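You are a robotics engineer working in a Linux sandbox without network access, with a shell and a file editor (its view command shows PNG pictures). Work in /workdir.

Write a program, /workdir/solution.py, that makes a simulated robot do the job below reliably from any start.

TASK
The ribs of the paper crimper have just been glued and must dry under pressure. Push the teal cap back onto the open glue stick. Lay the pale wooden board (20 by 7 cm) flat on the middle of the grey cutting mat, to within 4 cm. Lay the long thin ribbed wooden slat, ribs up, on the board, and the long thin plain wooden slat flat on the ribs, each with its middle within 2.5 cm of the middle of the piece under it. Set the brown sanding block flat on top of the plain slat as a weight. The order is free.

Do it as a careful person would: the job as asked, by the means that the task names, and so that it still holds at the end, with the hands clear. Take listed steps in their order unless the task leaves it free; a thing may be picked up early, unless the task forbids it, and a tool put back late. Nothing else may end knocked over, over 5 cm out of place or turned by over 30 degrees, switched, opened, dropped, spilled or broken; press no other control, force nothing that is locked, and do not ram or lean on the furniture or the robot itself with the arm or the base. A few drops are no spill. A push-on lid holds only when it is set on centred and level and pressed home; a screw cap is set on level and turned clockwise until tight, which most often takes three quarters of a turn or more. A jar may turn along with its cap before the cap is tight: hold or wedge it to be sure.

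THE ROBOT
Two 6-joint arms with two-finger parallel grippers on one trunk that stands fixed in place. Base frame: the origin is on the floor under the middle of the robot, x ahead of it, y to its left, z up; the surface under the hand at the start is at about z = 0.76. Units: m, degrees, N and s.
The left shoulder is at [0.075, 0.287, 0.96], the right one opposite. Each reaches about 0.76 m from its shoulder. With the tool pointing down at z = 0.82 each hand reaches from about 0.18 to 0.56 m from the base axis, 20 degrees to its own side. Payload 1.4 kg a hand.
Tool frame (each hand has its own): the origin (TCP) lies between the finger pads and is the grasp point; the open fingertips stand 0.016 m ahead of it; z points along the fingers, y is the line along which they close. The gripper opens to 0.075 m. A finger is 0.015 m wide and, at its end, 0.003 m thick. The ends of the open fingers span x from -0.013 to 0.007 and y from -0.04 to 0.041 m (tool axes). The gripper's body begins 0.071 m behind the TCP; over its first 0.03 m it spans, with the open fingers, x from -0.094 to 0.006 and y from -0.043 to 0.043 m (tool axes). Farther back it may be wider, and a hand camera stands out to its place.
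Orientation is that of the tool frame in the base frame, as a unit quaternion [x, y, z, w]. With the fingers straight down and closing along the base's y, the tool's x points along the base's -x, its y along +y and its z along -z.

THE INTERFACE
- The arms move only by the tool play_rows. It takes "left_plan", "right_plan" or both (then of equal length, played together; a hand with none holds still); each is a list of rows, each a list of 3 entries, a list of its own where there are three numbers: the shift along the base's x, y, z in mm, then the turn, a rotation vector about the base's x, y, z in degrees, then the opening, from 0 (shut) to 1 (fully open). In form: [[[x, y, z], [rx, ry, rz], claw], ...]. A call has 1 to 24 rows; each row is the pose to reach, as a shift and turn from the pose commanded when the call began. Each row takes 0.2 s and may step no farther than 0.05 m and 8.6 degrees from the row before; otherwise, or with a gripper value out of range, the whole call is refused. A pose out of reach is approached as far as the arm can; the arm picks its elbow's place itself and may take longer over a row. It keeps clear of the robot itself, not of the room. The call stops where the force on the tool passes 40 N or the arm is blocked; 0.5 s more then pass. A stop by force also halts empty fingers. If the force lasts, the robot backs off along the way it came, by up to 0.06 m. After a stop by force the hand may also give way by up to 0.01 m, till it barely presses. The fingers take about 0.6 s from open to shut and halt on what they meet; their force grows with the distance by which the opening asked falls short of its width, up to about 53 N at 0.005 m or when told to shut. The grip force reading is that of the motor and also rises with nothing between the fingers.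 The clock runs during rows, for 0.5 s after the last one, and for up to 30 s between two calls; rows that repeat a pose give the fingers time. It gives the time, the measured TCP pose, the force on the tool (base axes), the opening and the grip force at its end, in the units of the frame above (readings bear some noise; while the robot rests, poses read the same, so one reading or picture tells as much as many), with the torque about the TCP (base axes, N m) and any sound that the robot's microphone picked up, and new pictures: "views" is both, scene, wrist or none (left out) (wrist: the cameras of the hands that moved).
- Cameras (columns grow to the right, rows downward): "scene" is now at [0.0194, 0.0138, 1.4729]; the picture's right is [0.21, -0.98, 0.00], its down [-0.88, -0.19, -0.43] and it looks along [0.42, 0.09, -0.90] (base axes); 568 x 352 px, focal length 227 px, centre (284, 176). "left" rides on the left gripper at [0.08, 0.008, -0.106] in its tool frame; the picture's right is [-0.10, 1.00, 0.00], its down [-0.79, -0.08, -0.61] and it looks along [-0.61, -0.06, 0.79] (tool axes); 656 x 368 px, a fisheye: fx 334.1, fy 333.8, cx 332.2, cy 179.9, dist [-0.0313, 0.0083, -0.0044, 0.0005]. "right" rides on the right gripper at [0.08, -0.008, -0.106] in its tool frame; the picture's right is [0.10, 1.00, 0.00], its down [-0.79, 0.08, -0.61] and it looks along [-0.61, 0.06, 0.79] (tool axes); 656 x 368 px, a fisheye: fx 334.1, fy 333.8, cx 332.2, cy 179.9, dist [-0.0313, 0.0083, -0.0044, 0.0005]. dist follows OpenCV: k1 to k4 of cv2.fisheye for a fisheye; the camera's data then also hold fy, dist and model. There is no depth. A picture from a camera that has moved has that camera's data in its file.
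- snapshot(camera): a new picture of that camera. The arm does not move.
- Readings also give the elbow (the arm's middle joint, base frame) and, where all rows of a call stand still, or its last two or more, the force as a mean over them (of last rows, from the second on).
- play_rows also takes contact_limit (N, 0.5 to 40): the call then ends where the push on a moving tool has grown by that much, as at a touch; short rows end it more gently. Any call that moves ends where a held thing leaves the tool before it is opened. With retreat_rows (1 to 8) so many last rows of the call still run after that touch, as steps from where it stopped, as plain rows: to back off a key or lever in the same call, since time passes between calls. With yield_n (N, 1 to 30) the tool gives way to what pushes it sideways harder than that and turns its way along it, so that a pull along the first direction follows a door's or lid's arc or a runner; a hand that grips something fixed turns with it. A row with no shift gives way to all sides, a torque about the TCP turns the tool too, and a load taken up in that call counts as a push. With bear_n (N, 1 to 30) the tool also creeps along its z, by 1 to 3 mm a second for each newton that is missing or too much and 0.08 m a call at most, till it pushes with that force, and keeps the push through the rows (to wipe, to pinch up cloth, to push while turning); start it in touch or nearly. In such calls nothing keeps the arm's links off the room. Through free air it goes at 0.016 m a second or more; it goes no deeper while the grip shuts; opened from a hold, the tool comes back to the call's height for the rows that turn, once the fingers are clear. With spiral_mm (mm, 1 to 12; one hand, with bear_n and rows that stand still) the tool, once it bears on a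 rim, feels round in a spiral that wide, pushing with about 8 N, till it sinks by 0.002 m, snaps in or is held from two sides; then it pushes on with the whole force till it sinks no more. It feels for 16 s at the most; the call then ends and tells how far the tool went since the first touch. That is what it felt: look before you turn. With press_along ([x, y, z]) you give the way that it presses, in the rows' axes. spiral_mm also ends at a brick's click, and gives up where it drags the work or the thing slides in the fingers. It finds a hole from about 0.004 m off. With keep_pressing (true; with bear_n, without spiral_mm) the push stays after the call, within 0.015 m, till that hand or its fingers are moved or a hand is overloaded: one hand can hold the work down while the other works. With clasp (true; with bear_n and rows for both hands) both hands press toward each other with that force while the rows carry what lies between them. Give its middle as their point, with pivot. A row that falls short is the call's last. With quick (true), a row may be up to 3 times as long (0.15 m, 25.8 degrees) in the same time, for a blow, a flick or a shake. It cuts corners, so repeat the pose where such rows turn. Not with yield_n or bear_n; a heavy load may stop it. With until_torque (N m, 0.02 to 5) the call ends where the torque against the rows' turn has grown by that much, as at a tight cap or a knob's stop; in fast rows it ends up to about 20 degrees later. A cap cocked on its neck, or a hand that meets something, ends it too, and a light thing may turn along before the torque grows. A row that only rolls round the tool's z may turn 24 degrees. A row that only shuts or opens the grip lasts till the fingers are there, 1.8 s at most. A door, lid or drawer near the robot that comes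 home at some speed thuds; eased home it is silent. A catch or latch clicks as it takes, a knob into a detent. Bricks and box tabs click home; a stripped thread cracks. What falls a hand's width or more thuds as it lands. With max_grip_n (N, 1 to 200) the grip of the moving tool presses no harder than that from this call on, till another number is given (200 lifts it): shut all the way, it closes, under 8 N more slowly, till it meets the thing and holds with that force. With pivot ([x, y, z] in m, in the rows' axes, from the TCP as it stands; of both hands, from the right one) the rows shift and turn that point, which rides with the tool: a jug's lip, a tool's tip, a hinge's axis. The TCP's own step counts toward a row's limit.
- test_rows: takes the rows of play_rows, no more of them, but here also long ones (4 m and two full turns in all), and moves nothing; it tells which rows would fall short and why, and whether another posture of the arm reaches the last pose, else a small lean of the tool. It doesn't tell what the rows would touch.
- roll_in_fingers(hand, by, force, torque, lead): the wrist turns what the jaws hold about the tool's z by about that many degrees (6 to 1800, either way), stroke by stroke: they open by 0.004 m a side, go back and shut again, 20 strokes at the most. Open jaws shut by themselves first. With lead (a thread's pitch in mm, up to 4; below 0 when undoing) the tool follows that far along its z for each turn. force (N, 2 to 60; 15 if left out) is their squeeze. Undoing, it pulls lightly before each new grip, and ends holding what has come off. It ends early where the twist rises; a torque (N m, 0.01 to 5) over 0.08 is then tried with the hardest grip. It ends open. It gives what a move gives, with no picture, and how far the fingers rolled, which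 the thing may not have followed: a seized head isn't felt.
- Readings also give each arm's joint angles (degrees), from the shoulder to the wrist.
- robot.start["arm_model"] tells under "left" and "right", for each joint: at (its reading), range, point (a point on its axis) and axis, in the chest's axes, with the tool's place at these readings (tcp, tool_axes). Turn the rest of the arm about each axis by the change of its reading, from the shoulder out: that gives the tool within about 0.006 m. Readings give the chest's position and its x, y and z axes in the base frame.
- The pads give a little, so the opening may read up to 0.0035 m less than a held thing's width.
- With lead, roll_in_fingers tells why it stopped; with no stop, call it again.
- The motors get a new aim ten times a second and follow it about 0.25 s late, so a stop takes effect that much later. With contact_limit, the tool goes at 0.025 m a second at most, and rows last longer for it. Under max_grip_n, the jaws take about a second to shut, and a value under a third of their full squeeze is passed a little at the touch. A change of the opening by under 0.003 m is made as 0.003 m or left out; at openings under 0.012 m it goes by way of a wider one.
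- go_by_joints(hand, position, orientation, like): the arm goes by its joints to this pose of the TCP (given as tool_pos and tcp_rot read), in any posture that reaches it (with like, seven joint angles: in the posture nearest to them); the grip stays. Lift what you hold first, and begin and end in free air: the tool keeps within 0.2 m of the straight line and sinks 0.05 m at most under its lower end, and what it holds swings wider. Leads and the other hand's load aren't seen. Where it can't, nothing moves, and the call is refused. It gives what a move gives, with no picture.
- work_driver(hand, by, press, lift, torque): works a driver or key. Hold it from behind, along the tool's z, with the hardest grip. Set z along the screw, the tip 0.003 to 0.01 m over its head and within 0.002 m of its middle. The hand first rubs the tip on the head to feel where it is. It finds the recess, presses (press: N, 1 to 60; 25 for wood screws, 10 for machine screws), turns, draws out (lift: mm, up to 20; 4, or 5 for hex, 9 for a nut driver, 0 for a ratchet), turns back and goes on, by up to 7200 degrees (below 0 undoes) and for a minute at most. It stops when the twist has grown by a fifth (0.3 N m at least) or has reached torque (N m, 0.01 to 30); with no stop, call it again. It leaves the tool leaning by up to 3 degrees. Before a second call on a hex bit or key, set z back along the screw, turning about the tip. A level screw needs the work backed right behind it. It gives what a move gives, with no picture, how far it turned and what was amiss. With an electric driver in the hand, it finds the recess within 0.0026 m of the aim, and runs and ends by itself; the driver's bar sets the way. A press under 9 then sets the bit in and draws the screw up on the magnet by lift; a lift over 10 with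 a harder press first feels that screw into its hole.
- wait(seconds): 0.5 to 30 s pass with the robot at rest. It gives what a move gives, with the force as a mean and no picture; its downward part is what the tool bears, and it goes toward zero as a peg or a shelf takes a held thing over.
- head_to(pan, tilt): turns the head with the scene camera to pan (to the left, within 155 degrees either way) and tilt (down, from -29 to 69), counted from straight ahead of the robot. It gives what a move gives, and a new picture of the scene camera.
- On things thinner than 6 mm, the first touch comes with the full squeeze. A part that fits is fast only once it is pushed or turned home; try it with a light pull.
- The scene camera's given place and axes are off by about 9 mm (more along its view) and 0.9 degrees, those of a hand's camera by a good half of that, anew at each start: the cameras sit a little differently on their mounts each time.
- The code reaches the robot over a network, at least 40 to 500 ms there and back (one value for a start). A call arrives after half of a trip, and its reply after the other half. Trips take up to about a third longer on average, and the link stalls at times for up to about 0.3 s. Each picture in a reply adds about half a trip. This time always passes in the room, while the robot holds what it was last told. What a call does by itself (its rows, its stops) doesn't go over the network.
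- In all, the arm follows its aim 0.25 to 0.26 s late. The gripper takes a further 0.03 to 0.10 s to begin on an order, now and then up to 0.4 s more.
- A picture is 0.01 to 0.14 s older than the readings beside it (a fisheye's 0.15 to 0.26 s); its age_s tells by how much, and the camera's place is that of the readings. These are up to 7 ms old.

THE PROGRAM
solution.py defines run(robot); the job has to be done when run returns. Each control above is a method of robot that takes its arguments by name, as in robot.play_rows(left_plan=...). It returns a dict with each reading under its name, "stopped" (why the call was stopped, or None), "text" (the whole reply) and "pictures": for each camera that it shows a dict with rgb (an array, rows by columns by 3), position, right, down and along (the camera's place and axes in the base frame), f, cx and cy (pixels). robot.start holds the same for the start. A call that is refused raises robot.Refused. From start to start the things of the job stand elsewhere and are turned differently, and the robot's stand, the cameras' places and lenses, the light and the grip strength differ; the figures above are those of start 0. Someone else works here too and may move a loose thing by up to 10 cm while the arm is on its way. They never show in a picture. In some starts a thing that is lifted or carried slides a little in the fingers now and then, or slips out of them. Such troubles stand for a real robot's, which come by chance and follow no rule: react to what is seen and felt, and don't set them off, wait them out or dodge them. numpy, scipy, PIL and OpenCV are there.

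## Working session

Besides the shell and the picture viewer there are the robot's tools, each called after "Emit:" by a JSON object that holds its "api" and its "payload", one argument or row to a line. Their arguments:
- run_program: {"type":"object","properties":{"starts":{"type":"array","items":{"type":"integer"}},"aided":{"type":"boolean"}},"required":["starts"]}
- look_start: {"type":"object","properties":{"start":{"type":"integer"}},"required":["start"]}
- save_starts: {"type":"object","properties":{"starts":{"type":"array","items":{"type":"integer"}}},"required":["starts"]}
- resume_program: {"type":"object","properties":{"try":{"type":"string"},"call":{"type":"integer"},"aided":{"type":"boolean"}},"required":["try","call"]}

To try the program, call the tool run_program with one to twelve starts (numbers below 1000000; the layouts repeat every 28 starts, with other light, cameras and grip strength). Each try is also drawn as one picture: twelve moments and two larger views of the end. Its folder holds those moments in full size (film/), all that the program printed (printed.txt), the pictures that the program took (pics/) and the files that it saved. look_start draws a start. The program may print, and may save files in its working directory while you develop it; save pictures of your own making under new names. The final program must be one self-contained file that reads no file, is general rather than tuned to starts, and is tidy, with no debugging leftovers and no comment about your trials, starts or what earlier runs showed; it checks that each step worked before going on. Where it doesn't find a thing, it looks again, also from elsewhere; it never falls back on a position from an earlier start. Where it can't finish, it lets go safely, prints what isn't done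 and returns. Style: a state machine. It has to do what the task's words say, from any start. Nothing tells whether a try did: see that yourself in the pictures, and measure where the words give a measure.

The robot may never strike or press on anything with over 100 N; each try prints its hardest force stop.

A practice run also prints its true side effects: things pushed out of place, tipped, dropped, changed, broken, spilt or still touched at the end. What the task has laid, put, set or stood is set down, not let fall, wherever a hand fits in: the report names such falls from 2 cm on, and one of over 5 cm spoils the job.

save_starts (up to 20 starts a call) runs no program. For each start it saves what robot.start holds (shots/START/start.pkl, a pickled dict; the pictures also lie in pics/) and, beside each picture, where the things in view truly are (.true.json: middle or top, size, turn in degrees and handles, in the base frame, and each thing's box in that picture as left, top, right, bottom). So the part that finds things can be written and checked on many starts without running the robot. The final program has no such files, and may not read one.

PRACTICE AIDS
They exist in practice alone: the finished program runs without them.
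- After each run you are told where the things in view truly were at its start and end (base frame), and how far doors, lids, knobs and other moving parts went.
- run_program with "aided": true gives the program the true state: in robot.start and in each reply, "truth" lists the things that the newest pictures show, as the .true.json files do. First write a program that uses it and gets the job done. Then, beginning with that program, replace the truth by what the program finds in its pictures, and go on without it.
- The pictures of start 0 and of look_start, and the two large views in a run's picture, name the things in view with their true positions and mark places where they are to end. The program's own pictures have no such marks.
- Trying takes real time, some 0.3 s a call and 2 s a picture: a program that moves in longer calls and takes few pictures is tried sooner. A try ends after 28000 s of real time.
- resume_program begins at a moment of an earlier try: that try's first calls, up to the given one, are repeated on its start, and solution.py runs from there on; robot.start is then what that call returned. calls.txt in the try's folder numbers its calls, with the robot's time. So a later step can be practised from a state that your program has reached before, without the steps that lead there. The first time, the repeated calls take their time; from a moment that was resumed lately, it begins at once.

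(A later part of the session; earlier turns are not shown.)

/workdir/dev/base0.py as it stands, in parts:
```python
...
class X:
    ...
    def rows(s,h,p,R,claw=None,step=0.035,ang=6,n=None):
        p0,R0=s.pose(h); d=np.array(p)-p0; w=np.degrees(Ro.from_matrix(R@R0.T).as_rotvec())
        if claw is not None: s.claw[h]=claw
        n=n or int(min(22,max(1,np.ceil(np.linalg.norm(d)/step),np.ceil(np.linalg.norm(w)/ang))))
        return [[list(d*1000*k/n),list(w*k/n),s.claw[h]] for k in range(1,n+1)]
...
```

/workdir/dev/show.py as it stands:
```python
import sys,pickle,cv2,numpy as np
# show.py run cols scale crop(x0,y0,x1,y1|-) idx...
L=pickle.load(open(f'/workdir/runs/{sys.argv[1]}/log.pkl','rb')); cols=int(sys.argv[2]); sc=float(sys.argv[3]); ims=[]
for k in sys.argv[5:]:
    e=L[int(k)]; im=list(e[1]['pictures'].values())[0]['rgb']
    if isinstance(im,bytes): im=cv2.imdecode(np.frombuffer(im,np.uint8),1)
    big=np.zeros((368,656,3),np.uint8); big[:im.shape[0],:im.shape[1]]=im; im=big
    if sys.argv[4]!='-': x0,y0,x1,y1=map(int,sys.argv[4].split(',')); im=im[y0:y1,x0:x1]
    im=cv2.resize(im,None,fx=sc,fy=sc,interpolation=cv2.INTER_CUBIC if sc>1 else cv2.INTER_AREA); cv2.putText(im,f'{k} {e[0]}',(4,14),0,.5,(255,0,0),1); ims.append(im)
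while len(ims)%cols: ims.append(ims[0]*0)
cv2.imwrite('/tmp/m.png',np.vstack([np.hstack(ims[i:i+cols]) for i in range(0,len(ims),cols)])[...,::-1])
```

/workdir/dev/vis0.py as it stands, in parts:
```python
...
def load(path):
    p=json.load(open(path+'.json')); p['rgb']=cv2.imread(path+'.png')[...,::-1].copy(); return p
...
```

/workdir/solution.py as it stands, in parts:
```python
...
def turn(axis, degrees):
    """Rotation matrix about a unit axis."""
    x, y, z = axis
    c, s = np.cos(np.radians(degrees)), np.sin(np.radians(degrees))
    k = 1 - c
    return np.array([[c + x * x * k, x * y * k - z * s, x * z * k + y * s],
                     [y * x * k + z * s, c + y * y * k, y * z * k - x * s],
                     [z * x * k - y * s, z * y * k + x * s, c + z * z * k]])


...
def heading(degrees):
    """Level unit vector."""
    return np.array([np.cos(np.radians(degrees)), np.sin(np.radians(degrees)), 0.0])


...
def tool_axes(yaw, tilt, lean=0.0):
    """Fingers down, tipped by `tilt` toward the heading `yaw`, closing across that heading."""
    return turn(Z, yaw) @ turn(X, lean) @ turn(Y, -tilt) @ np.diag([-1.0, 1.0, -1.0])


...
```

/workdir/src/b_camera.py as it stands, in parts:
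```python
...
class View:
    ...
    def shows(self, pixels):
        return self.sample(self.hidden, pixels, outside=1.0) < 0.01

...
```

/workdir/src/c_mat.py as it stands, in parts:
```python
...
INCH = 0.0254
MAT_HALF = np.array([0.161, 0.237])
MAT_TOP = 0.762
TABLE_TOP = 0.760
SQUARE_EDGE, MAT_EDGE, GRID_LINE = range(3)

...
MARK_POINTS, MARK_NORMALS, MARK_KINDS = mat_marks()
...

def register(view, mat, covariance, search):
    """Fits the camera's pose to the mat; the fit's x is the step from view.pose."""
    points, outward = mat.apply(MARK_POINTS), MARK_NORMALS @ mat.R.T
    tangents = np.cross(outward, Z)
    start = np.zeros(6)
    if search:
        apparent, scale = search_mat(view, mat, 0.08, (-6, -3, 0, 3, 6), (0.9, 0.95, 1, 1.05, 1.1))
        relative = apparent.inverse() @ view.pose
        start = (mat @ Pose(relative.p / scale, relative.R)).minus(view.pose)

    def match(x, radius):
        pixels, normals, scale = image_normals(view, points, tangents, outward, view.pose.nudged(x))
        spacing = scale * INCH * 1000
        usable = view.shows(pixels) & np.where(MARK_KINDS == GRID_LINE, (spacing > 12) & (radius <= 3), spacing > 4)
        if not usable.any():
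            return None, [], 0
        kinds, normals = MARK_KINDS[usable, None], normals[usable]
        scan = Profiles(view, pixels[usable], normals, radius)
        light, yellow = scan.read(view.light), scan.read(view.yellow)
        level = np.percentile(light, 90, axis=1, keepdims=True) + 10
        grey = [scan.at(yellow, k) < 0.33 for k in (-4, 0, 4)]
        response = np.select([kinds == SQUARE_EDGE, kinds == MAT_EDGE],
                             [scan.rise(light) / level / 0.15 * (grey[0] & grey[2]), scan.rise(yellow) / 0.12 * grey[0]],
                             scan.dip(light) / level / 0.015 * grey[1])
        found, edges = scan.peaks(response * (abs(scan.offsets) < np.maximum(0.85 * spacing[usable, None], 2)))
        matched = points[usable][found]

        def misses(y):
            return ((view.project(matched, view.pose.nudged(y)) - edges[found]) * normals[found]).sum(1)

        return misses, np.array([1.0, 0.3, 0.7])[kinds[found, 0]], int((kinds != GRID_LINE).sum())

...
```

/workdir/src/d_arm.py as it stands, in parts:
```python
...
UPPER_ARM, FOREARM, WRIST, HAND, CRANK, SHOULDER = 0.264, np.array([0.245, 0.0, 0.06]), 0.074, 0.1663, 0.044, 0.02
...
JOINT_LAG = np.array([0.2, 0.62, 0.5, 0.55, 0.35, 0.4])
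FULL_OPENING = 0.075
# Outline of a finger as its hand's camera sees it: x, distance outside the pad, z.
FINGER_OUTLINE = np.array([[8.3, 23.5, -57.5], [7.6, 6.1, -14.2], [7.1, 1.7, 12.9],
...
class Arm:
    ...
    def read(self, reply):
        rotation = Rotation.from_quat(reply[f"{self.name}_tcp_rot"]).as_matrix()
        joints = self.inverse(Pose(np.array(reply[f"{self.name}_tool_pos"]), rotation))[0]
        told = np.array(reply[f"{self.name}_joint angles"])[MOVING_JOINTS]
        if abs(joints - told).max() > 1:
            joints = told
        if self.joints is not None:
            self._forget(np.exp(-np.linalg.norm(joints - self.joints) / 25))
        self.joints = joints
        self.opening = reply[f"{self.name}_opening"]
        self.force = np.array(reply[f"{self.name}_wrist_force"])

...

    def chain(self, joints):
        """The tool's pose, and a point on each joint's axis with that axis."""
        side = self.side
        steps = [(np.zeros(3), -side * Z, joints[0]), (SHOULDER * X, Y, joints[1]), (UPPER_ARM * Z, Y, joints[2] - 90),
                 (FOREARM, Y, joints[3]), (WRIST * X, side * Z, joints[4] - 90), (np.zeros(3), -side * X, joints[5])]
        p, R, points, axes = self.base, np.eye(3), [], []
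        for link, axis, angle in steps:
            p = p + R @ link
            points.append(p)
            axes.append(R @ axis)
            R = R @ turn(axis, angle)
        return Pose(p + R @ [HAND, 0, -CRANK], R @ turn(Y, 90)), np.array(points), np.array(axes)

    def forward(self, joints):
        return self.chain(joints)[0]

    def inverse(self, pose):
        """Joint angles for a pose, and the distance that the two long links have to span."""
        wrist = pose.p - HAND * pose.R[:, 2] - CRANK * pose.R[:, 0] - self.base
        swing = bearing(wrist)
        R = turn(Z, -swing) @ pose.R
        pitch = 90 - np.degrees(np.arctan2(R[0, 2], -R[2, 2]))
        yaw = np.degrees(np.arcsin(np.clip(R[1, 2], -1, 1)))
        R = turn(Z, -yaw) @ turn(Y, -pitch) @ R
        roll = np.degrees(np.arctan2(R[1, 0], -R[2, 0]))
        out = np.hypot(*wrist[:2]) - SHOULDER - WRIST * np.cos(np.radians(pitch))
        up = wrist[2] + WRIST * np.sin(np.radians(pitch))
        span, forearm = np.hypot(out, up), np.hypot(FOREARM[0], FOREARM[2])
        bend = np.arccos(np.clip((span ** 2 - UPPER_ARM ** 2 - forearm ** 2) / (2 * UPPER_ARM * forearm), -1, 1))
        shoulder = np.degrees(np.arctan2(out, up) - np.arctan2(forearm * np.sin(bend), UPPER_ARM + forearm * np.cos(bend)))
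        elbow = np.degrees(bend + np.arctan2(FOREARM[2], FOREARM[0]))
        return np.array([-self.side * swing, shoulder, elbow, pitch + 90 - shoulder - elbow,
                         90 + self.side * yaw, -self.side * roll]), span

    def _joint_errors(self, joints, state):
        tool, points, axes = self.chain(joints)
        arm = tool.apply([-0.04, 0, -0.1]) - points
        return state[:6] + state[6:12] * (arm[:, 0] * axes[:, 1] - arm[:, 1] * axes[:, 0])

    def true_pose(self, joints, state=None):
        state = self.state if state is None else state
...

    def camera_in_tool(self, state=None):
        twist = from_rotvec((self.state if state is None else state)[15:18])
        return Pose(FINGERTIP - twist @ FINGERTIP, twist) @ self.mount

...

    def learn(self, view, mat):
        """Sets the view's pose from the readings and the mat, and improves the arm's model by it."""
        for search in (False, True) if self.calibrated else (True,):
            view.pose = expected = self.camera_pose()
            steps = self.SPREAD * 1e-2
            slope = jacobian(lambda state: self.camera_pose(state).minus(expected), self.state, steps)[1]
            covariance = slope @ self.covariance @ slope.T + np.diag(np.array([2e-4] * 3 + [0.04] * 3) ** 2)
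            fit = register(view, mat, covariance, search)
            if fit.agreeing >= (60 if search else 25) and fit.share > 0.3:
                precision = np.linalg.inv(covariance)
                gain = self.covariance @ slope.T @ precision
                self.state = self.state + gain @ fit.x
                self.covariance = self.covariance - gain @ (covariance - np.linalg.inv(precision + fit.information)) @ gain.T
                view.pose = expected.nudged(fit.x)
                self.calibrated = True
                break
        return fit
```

Emit:
{"api": "run_program", "payload": {
  "starts": [1],
  "aided": true
}}

```text
start 1: the program ran to its end; ended at 54 s after 49 calls; force stops 0; side effects: glue stick was pushed out of place; picture: runs/007_start1/film.png
truly, at the start (base frame, m): glue stick middle [0.392, 0.072, 0.806], turned -90.0 degrees; scrap board middle [0.482, -0.166, 0.768], turned 35.0 degrees; cutting mat top [0.517, 0.019, 0.762], turned -45.0 degrees; three-rib crimper slat middle [0.731, -0.16, 0.762], turned 45.0 degrees; spare slat middle [0.385, 0.142, 0.762], turned 45.0 degrees; sanding block middle [0.598, 0.078, 0.777], turned 16.0 degrees; glue stick cap middle [0.332, -0.021, 0.774], turned -45.0 degrees; cutting mat middle [0.517, 0.019, 0.761], turned -45.0 degrees
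truly, at the end (base frame, m): glue stick middle [0.293, 0.051, 0.808], turned -91.0 degrees; scrap board middle [0.482, -0.166, 0.768], turned 35.0 degrees; cutting mat top [0.517, 0.019, 0.762], turned -45.0 degrees; three-rib crimper slat middle [0.731, -0.16, 0.762], turned 45.0 degrees; spare slat middle [0.386, 0.143, 0.762], turned 45.0 degrees; sanding block middle [0.598, 0.078, 0.777], turned 16.0 degrees; glue stick cap middle [0.293, 0.051, 0.845], turned -43.0 degrees; cutting mat middle [0.517, 0.019, 0.761], turned -45.0 degrees
```

```bash
cd /workdir; cat runs/007_start1/out.txt | grep -v jump | sed 's/TRUE glue stick//' | tr -s ' ' | tail -n +3; python3 dev/show.py 007_start1 4 1.5 230,20,450,220 5 6 7 8 9 10 11 12
```

```text
 cap [0.331, -0.02, 0.774] -45.0 0 [0.762, 0.786]
 cap [0.329, -0.023, 0.88] -45.0 1 [0.868, 0.892]
[ 0.328 -0.023 0.868]
over [0.388 0.068 0.882] [-0.883 0.085 -0.5 0.077 0.002 -0.024] F [-0.5 -0.5 1.6] op 0.0248 t 21.2
 rim [ -0.502 0.735 859.505]
 cap [0.39, 0.069, 0.871] -43.0 15 [0.856, 0.886]
 [0.392, 0.072, 0.806] -90.0 0 [0.762, 0.851]
in [0.389 0.068 0.87 ] [ 0.307 0.184 -0.342 0.273 -0.167 0.177] F [ 0.1 -0.1 2.4] op 0.0248 t 23.1
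 rim [ 0.464 -0.068 847.687]
 cap [0.39, 0.07, 0.859] -42.0 15 [0.844, 0.874]
 [0.392, 0.072, 0.806] -90.0 0 [0.762, 0.851]
bias [0.386 0.065 0.865] [-1.126 -0.362 -3.556 0.099 0.069 -0.063] F [3.6 4.7 0.3] op 0.0248 t 24.6
 rim [ -4.008 0.64 842.448]
 cap [0.387, 0.067, 0.853] -43.0 15 [0.839, 0.868]
 [0.391, 0.071, 0.807] -90.0 2 [0.762, 0.852]
neck [0.388 0.066 0.865] [ 0.76 0.307 2.207 0.239 -0.176 -0.002] F [-4. -3.8 0.7] op 0.0248 t 25.9
 rim [ -2.148 -0.352 842.234]
 cap [0.389, 0.068, 0.854] -42.0 15 [0.839, 0.869]
 [0.391, 0.072, 0.807] -90.0 1 [0.762, 0.851]
half [0.389 0.068 0.862] [-1.352 -1.19 0.947 -0.28 0.09 0.372] F [0.7 0.8 0.2] op 0.0248 t 27.4
 rim [ -2.901 0.183 838.935]
 cap [0.39, 0.068, 0.851] -42.0 8 [0.837, 0.864]
 [0.391, 0.071, 0.807] -90.0 2 [0.762, 0.852]
level [0.393 0.071 0.86 ] [-0.065 -1.028 1.701 -0.322 0.041 -0.017] F [-4.6 -5.9 -0.2] op 0.0248 t 29.1
 rim [ -0.918 -0.71 836.704]
 cap [0.392, 0.07, 0.849] -43.0 0 [0.836, 0.861]
 [0.392, 0.071, 0.807] -90.0 1 [0.762, 0.851]
down [0.393 0.073 0.857] [ 0.183 1.058 3.524 0.348 0.141 -0.066] F [2.1 2.8 4.4] op 0.0248 t 30.9
 rim [ 0.98 0.705 833.526]
 cap [0.393, 0.073, 0.845] -43.0 0 [0.833, 0.857]
 [0.392, 0.072, 0.806] -90.0 0 [0.762, 0.851]
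press1 [0.393 0.073 0.857] [ 0.099 1.149 11.277 0.6 -0.142 -0.069] F [4.4 4.1 6. ] op 0.0248 t 32.5
 rim [ 1.144 0.812 833.272]
 cap [0.393, 0.073, 0.845] -43.0 1 [0.833, 0.857]
 [0.392, 0.072, 0.806] -90.0 0 [0.762, 0.851]
 TEXT ['heard: snap']
press2 [0.393 0.073 0.855] [-0.225 0.861 18.189 0.95 -0.389 -0.027] F [2.9 4.1 8. ] op 0.0248 t 34.0
 rim [ 0.885 0.881 832.18 ]
 cap [0.392, 0.073, 0.844] -43.0 1 [0.832, 0.856]
 [0.392, 0.073, 0.806] -90.0 0 [0.762, 0.851]
press3 [0.392 0.074 0.855] [-0.814 1.266 26.027 1.119 -0.57 0.035] F [ 2.9 2.1 10.7] op 0.0248 t 35.5
 rim [ 0.894 1.579 832.015]
 cap [0.392, 0.072, 0.844] -43.0 1 [0.832, 0.856]
 [0.392, 0.073, 0.806] -90.0 0 [0.762, 0.851]
press4 [0.393 0.073 0.855] [ 0.201 1.067 33.732 1.247 -0.778 -0.073] F [ 4.2 3.3 13.8] op 0.0248 t 37.0
 rim [ 1.519 0.663 831.717]
 cap [0.393, 0.073, 0.844] -43.0 1 [0.832, 0.856]
 [0.393, 0.073, 0.806] -90.0 0 [0.762, 0.851]
press5 [0.394 0.074 0.855] [ 0.946 1.476 41.584 1.674 -1.106 -0.14 ] F [ 1.1 2.7 14.7] op 0.0248 t 38.4
 rim [ 2.538 0.396 831.567]
 cap [0.393, 0.074, 0.844] -43.0 1 [0.832, 0.856]
 [0.393, 0.074, 0.806] -90.0 0 [0.762, 0.851]
press6 [0.395 0.075 0.855] [ 1.698 2.707 49.372 1.933 -1.385 -0.091] F [ 0.2 1.3 16.9] op 0.0248 t 39.9
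 rim [ 4.111 0.64 831.354]
 cap [0.394, 0.074, 0.844] -43.0 0 [0.832, 0.856]
 [0.394, 0.074, 0.806] -90.0 1 [0.762, 0.851]
press7 [0.399 0.081 0.855] [ 6.228 8.52 57.806 3.428 -2.662 -0.034] F [-0.9 -0.8 17.7] op 0.025 t 41.4
 rim [ 12.261 1.147 831.801]
 cap [0.399, 0.08, 0.845] -43.0 4 [0.832, 0.858]
 [0.397, 0.078, 0.807] -91.0 6 [0.761, 0.853]
relaxed [0.402 0.084 0.86 ] [ 2.522 3.013 4.88 0.31 -0.35 0.029] F [4.2 4.3 1.6] op 0.0248 t 43.0
pull [0.4 0.081 0.874] [ 0.259 -0.159 19.344 -0.086 0.449 0.003] F [-2. -0.3 -2.3] op 0.0248 t 44.9
 rim [ 12.167 0.96 851.145]
 cap [0.399, 0.08, 0.862] -44.0 7 [0.849, 0.876]
 [0.396, 0.077, 0.825] -91.0 7 [0.778, 0.871]
moved [0.3 0.059 0.87 ] [-99.772 -22.014 15.326 -0.318 0.705 -0.174] F [ 3.5 5.7 -0.8] op 0.0248 t 48.2
 rim [-70.88 61.054 847.125]
 cap [0.299, 0.058, 0.859] -44.0 7 [0.845, 0.872]
 [0.296, 0.055, 0.821] -92.0 7 [0.775, 0.867]
 grip 0.05 -> 0.0498 0.3
end [0.299 0.056 0.896] [-100.838 -24.434 41.081 -0.44 0.754 -0.206] F [-3.4 -4.2 -3.4] op 0.0498 t 53.8
 rim [-73.446 60.219 872.877]
 cap [0.293, 0.051, 0.845] -43.0 0 [0.833, 0.857]
 [0.293, 0.051, 0.808] -91.0 0 [0.763, 0.852]
```

View /tmp/m.png

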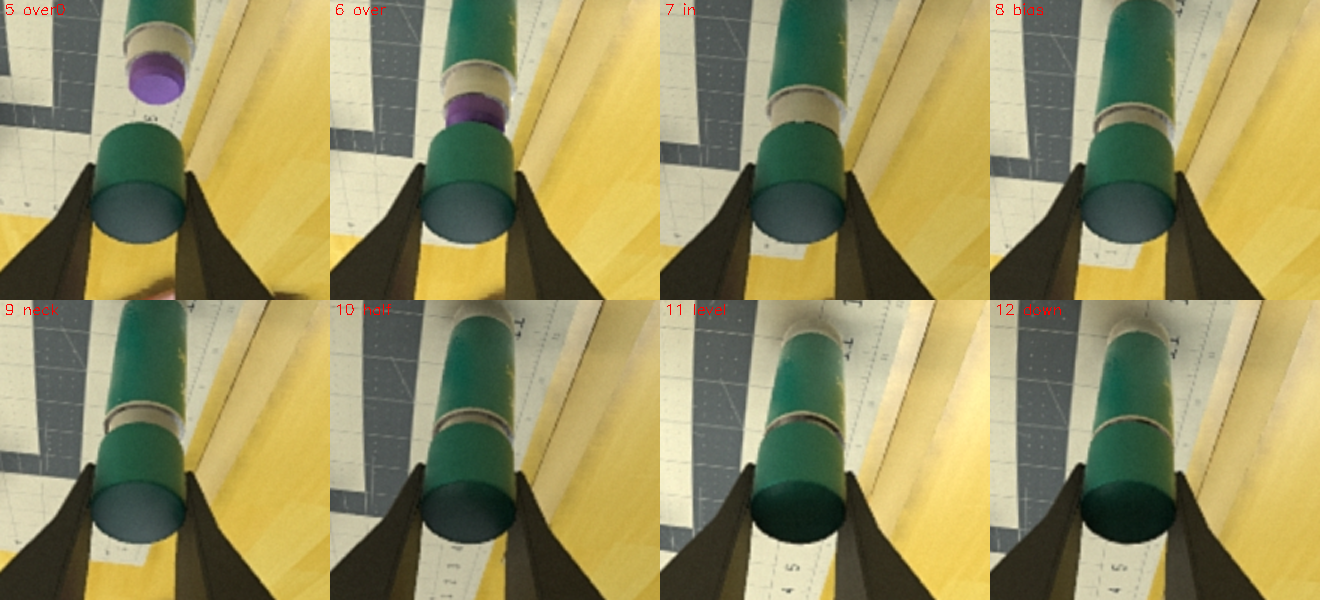

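```bash
cd /workdir; mkdir -p old; cp -r src old/src1; cat > src/a_geometry.py <<'EOF'
import itertools
from dataclasses import dataclass, replace
from enum import Enum, auto
from functools import cached_property

import cv2
import numpy as np
from scipy.spatial.transform import Rotation

X, Y, Z = np.eye(3)

# ---------------------------------------------------------------- geometry
# Metres and degrees. Rotations and poses may be stacked along leading axes.


def turn(axis, degrees):
    """Rotation matrix about a unit axis."""
    x, y, z = axis
    cross = np.array([[0, -z, y], [z, 0, -x], [-y, x, 0]])
    angle = np.radians(degrees)[..., None, None]
    return np.eye(3) + np.sin(angle) * cross + (1 - np.cos(angle)) * (cross @ cross)


def from_rotvec(degrees):
    return Rotation.from_rotvec(np.radians(degrees)).as_matrix()


def to_rotvec(matrix):
    return np.degrees(Rotation.from_matrix(matrix).as_rotvec())


def transpose(matrix):
    return np.swapaxes(matrix, -1, -2)


def rotate(matrix, vector):
    return (matrix @ np.asarray(vector)[..., None])[..., 0]


def norm(vectors):
    return np.linalg.norm(vectors, axis=-1)


def unit(vectors):
    return vectors / (norm(vectors)[..., None] + 1e-12)


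def heading(degrees):
    """Level unit vector."""
    return turn(Z, degrees)[..., 0]


def bearing(vector):
    return np.degrees(np.arctan2(vector[..., 1], vector[..., 0]))


def wrap(degrees, period=360):
    return (degrees + period / 2) % period - period / 2


def combinations(*values):
    """Every combination of the values, as rows."""
    return np.array(list(itertools.product(*values)), float)


def tool_axes(yaw, tilt, lean=0.0):
    """Fingers down, tipped by `tilt` toward the heading `yaw`, closing across that heading."""
    return turn(Z, yaw) @ turn(X, lean) @ turn(Y, -tilt) @ np.diag([-1.0, 1.0, -1.0])


def tool_angles(axes):
    """Yaw, tilt and lean of a tool."""
    yaw, lean, pitch = Rotation.from_matrix(axes @ np.diag([-1.0, 1.0, -1.0])).as_euler("ZXY", degrees=True)
    return np.array([yaw, -pitch, lean])


@dataclass(frozen=True, eq=False)
class Pose:
    p: np.ndarray
    R: np.ndarray

    def __matmul__(self, other):
        return Pose(self.p + rotate(self.R, other.p), self.R @ other.R)

    def __getitem__(self, index):
        shape = np.broadcast_shapes(self.p.shape[:-1], self.R.shape[:-2])
        return Pose(np.broadcast_to(self.p, shape + (3,))[index], np.broadcast_to(self.R, shape + (3, 3))[index])

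    def inverse(self):
        return Pose(-rotate(transpose(self.R), self.p), transpose(self.R))

    def apply(self, points):
        return np.asarray(points) @ transpose(self.R) + (self.p if self.p.ndim == 1 else self.p[..., None, :])

    def shifted(self, shift):
        return Pose(self.p + shift, self.R)

    def turned(self, axis, degrees):
        """Turned about one of its own axes."""
        return Pose(self.p, self.R @ turn(axis, degrees))

    def nudged(self, step):
        """Moved by a shift and a rotation vector in the parent's axes."""
        return Pose(self.p + step[..., :3], from_rotvec(step[..., 3:6]) @ self.R)

    def minus(self, other):
        return np.concatenate([self.p - other.p, to_rotvec(self.R @ transpose(other.R))], -1)

    @property
    def yaw(self):
        return bearing(self.R[..., 0])


def level_pose(x, y, z, yaw):
    return Pose(np.array([x, y, z], float), turn(Z, yaw))


def apart(a, b):
    """Level distance between two poses."""
    return norm((a.p - b.p)[..., :2])


def jacobian(function, x, steps):
    value = function(x)
    columns = [(function(x + e) - value) / h for e, h in zip(np.diag(steps), steps)]
    return value, np.stack(columns, -1)


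POSE_STEPS = np.array([1e-5] * 3 + [1e-3] * 3)


EOF
cat > src/c_0things.py <<'EOF'
# ---------------------------------------------------------------- things

TABLE_TOP = 0.760
MAT_TOP = 0.762
MAT_HALF = np.array([0.161, 0.237])


@dataclass(frozen=True, eq=False)
class Thing:
    """A box or an upright cylinder. Its pose is the middle of its underside, x along its length."""

    name: str
    length: float
    width: float
    height: float
    tips_at: float
    opening: float
    squeeze: float
    pose: Pose = None

    def at(self, pose):
        return replace(self, pose=pose)

    @property
    def round(self):
        return self.length == self.width

    @property
    def half(self):
        return np.array([self.length, self.width]) / 2

    @property
    def bottom(self):
        return self.pose.p[2]

    @property
    def top(self):
        return self.bottom + self.height

    @cached_property
    def cloud(self):
        """Points that fill the underside, in the thing's own frame."""
        if self.round:
            return heading(np.arange(0, 360, 30)) * self.width / 2
        return combinations(*(np.linspace(-half, half, 2 + int(half / 0.008)) for half in self.half), [0])

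    @cached_property
    def corners(self):
        flat = self.cloud if self.round else combinations((-1, 1), (-1, 1), [0]) * [*self.half, 0]
        return np.r_[flat, flat + self.height * Z]

    def gap(self, points):
        """Level distance of points from the outline, below zero inside it."""
        local = abs((points - self.pose.p) @ self.pose.R[:, :2])
        if self.round:
            return norm(local) - self.width / 2
        beyond = local - self.half
        return norm(np.maximum(beyond, 0)) + np.minimum(beyond.max(-1), 0)

    def gap_to(self, other):
        return min(self.gap(other.pose.apply(other.cloud)).min(), other.gap(self.pose.apply(self.cloud)).min())

    def hides(self, eye, points, margin=0.002):
        """Whether the thing stands between the eye and each of the points."""
        to_local = self.pose.inverse()
        start = to_local.apply(eye) - self.height / 2 * Z
        ray = to_local.apply(points) - self.height / 2 * Z - start + 1e-9
        half = np.array([*self.half, self.height / 2]) + [margin, margin, 0]
        near, far = (-np.sign(ray) * half - start) / ray, (np.sign(ray) * half - start) / ray
        return np.maximum(near.max(-1), 0) < np.minimum(far.min(-1), 0.998)


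BOARD = Thing("board", 0.2, 0.06, 0.012, tips_at=0.002, opening=0.075, squeeze=50)
RIBBED = Thing("ribbed slat", 0.292, 0.02, 0.005, tips_at=0.0, opening=0.032, squeeze=50)
PLAIN = Thing("plain slat", 0.292, 0.02, 0.003, tips_at=0.0, opening=0.032, squeeze=50)
BLOCK = Thing("sanding block", 0.11, 0.062, 0.03, tips_at=0.005, opening=0.075, squeeze=40)
CAP = Thing("cap", 0.025, 0.025, 0.024, tips_at=0.007, opening=0.045, squeeze=30)
STICK = Thing("glue stick", 0.025, 0.025, 0.094, tips_at=0.06, opening=0.045, squeeze=20)
STACK = (BOARD, RIBBED, PLAIN, BLOCK)
THINGS = STACK + (STICK, CAP)

# Heights on the glue stick: the cap's rim when it is home, the top of the neck, the top of the glue.
SEAT, NECK, TIP = 0.070, 0.081, 0.089


def ground_under(mat, thing):
    """Height of the mat where the thing reaches onto it, else of the table."""
    local = mat.inverse().apply(thing.pose.apply(thing.cloud))
    return MAT_TOP if (abs(local[:, :2]) < MAT_HALF).all(1).mean() > 0.25 else TABLE_TOP


EOF
python3 - <<'EOF'
import re
s=open('/workdir/src/c_mat.py').read()
s=s.replace("""MAT_HALF = np.array([0.161, 0.237])
MAT_TOP = 0.762
TABLE_TOP = 0.760
""","")
s=s.replace("def register(view, mat, covariance, search):","def register(view, mat, covariance, search, things):")
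s=s.replace("""    tangents = np.cross(outward, Z)
""","""    tangents = np.cross(outward, Z)
    uncovered = ~np.any([thing.hides(view.pose.p, points, 0.005) for thing in things], 0)
""")
s=s.replace("usable = view.shows(pixels) & np.where(MARK_KINDS == GRID_LINE, (spacing > 12) & (radius <= 3), spacing > 4)",
"resolved = np.where(MARK_KINDS == GRID_LINE, (spacing > 12) & (radius <= 3), spacing > 4)\n        usable = view.shows(pixels) & uncovered & resolved")
open('/workdir/src/c_mat.py','w').write(s)
s=open('/workdir/src/d_arm.py').read()
a=s.index("    def chain(self"); b=s.index("    def camera_in_tool")
s=s[:a]+'''    def chain(self, joints):
        """The tool's pose, and a point on each joint's axis with that axis."""
        side = self.side
        links = [(np.zeros(3), -side * Z, 0), (SHOULDER * X, Y, 0), (UPPER_ARM * Z, Y, 90),
                 (FOREARM, Y, 0), (WRIST * X, side * Z, 90), (np.zeros(3), -side * X, 0)]
        p, R, points, axes = self.base, np.eye(3), [], []
        for k, (link, axis, zero) in enumerate(links):
            p, R = p + R @ link, R @ turn(axis, joints[..., k] - zero)
            points.append(p + np.zeros(R.shape[:-1]))
            axes.append(R @ axis)
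        return Pose(p + R @ [HAND, 0, -CRANK], R @ turn(Y, 90)), np.stack(points, -2), np.stack(axes, -2)

    def forward(self, joints):
        return self.chain(joints)[0]

    def inverse(self, pose):
        """Joint angles for a pose; beyond its reach the elbow is straight."""
        wrist = pose.p - pose.R @ [CRANK, 0, HAND] - self.base
        swing = bearing(wrist)
        R = turn(Z, -swing) @ pose.R
        pitch = 90 - np.degrees(np.arctan2(R[..., 0, 2], -R[..., 2, 2]))
        yaw = np.degrees(np.arcsin(np.clip(R[..., 1, 2], -1, 1)))
        R = turn(Z, -yaw) @ turn(Y, -pitch) @ R
        roll = np.degrees(np.arctan2(R[..., 1, 0], -R[..., 2, 0]))
        out = norm(wrist[..., :2]) - SHOULDER - WRIST * np.cos(np.radians(pitch))
        up = wrist[..., 2] + WRIST * np.sin(np.radians(pitch))
        forearm = norm(FOREARM)
        bend = np.arccos(np.clip((out ** 2 + up ** 2 - UPPER_ARM ** 2 - forearm ** 2) / (2 * UPPER_ARM * forearm), -1, 1))
        shoulder = np.degrees(np.arctan2(out, up) - np.arctan2(forearm * np.sin(bend), UPPER_ARM + forearm * np.cos(bend)))
        elbow = np.degrees(bend + np.arctan2(FOREARM[2], FOREARM[0]))
        return np.stack([-self.side * swing, shoulder, elbow, pitch + 90 - shoulder - elbow,
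                         90 + self.side * yaw, -self.side * roll], -1)

    def _joint_errors(self, joints, state):
        tool, points, axes = self.chain(joints)
        lever = (tool.p + tool.R @ HAND_WEIGHT_AT)[..., None, :] - points
        return state[:6] + state[6:12] * np.cross(lever, axes)[..., 2]

    def true_pose(self, joints, state=None):
        state = self.state if state is None else state
        tool = self.forward(joints + self._joint_errors(joints, state))
        return tool.shifted(state[12:15]).nudged(state[self.NEARBY])

    @property
    def pose(self):
        return self.true_pose(self.joints)

    def joints_for(self, pose):
        """Joint readings that put the tool truly at this pose, and the degrees left to their limits."""
        true = self.inverse(pose.nudged(-self.state[self.NEARBY]).shifted(-self.state[12:15]))
        joints = true - self._joint_errors(true - self.state[:6], self.state)
        spare = np.minimum(joints - self.limits[:, 0], self.limits[:, 1] - joints).min(-1)
        return joints, np.minimum(spare, (np.minimum(true, joints)[..., 2] - STRAIGHT_ELBOW) / 2)

'''+s[b:]
s=s.replace("joints = self.inverse(Pose(np.array(reply[f\"{self.name}_tool_pos\"]), rotation))[0]","joints = self.inverse(Pose(np.array(reply[f\"{self.name}_tool_pos\"]), rotation))")
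s=s.replace("FULL_OPENING = 0.075\n","STRAIGHT_ELBOW = 19\nHAND_WEIGHT_AT = np.array([-0.04, 0, -0.1])\nFULL_OPENING = 0.075\n")
s=s.replace("def learn(self, view, mat):","def learn(self, view, mat, things):").replace("register(view, mat, covariance, search)","register(view, mat, covariance, search, things)")
open('/workdir/src/d_arm.py','w').write(s+"\n\n")
EOF
python3 - <<'EOF'
import pickle
st=pickle.load(open('/workdir/shots/0/start.pkl','rb'))
print(st['arm_model']['right']['range'], st['arm_model']['left']['range'])
print([k for k in st])
import numpy as np
print(np.array([pickle.load(open(f'/workdir/shots/{s}/start.pkl','rb'))['chest position'] for s in range(0,28,3)]))
L=pickle.load(open('/workdir/runs/007_start1/log.pkl','rb'))
e=L[14][1]; print({k:v for k,v in e.items() if k not in('pictures','truth','text')})
EOF
```

```text
[[-148.0, 173.0], [-88.0, 118.0], [0.0, 0.0], [2.0, 175.0], [-88.0, 88.0], [2.0, 178.0], [-118.0, 118.0]] [[-148.0, 173.0], [-88.0, 118.0], [0.0, 0.0], [2.0, 175.0], [-88.0, 88.0], [2.0, 178.0], [-118.0, 118.0]]
['stopped', 'text', 'time_s', 'left_tool_pos', 'left_tcp_rot', 'left_wrist_force', 'left_moment', 'left_opening', 'left_grasp_force', 'left_joint angles', 'left_elbow', 'right_tool_pos', 'right_tcp_rot', 'right_wrist_force', 'right_moment', 'right_opening', 'right_grasp_force', 'right_joint angles', 'right_elbow', 'chest position', 'chest axes', 'head pan, tilt', 'pictures', 'arm_model']
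[[-0.000e+00 -1.000e-04  9.599e-01]
 [ 0.000e+00 -0.000e+00  9.601e-01]
 [ 2.000e-04 -1.000e-04  9.599e-01]
 [ 0.000e+00  1.000e-04  9.600e-01]
 [ 1.000e-04 -1.000e-04  9.600e-01]
 [-1.000e-04  2.000e-04  9.599e-01]
 [ 2.000e-04  2.000e-04  9.600e-01]
 [-1.000e-04 -1.000e-04  9.601e-01]
 [-1.000e-04 -1.000e-04  9.598e-01]
 [ 2.000e-04  1.000e-04  9.599e-01]]
{'stopped': None, 'time_s': 34.0, 'left_tool_pos': [0.2193, 0.4414, 0.9981], 'left_tcp_rot': [-0.259, 0.961, 0.034, 0.094], 'left_wrist_force': [1.1, 1.1, 0.6], 'left_moment': [0.05, -0.03, 0.01], 'left_opening': 0.075, 'left_grasp_force': 0.0, 'left_joint angles': [-40.4, -13.9, 0.0, 111.7, 70.7, 88.9, -10.1], 'left_elbow': [0.027, 0.272, 1.2163], 'right_tool_pos': [0.3948, 0.0764, 0.8555], 'right_tcp_rot': [-0.428, 0.895, 0.067, 0.104], 'right_wrist_force': [2.9, 4.1, 8.0], 'right_moment': [-0.16, 0.1, -0.02], 'right_opening': 0.0248, 'right_grasp_force': 26.8, 'right_joint angles': [47.8, 55.0, 0.0, 51.5, 59.5, 87.5, -3.0], 'right_elbow': [0.219, -0.1249, 1.1109], "right joints allow a turn about the tool's z of": [120.0, -120.0], 'chest position': [0.0, 0.0001, 0.96], 'chest axes': [[1.0, 0.0, 0.0001], [0.0, 1.0, 0.0], [-0.0001, 0.0, 1.0]], 'head pan, tilt': [-6.4, 60.1], 'heard': 'snap', 'taken': ''}
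```

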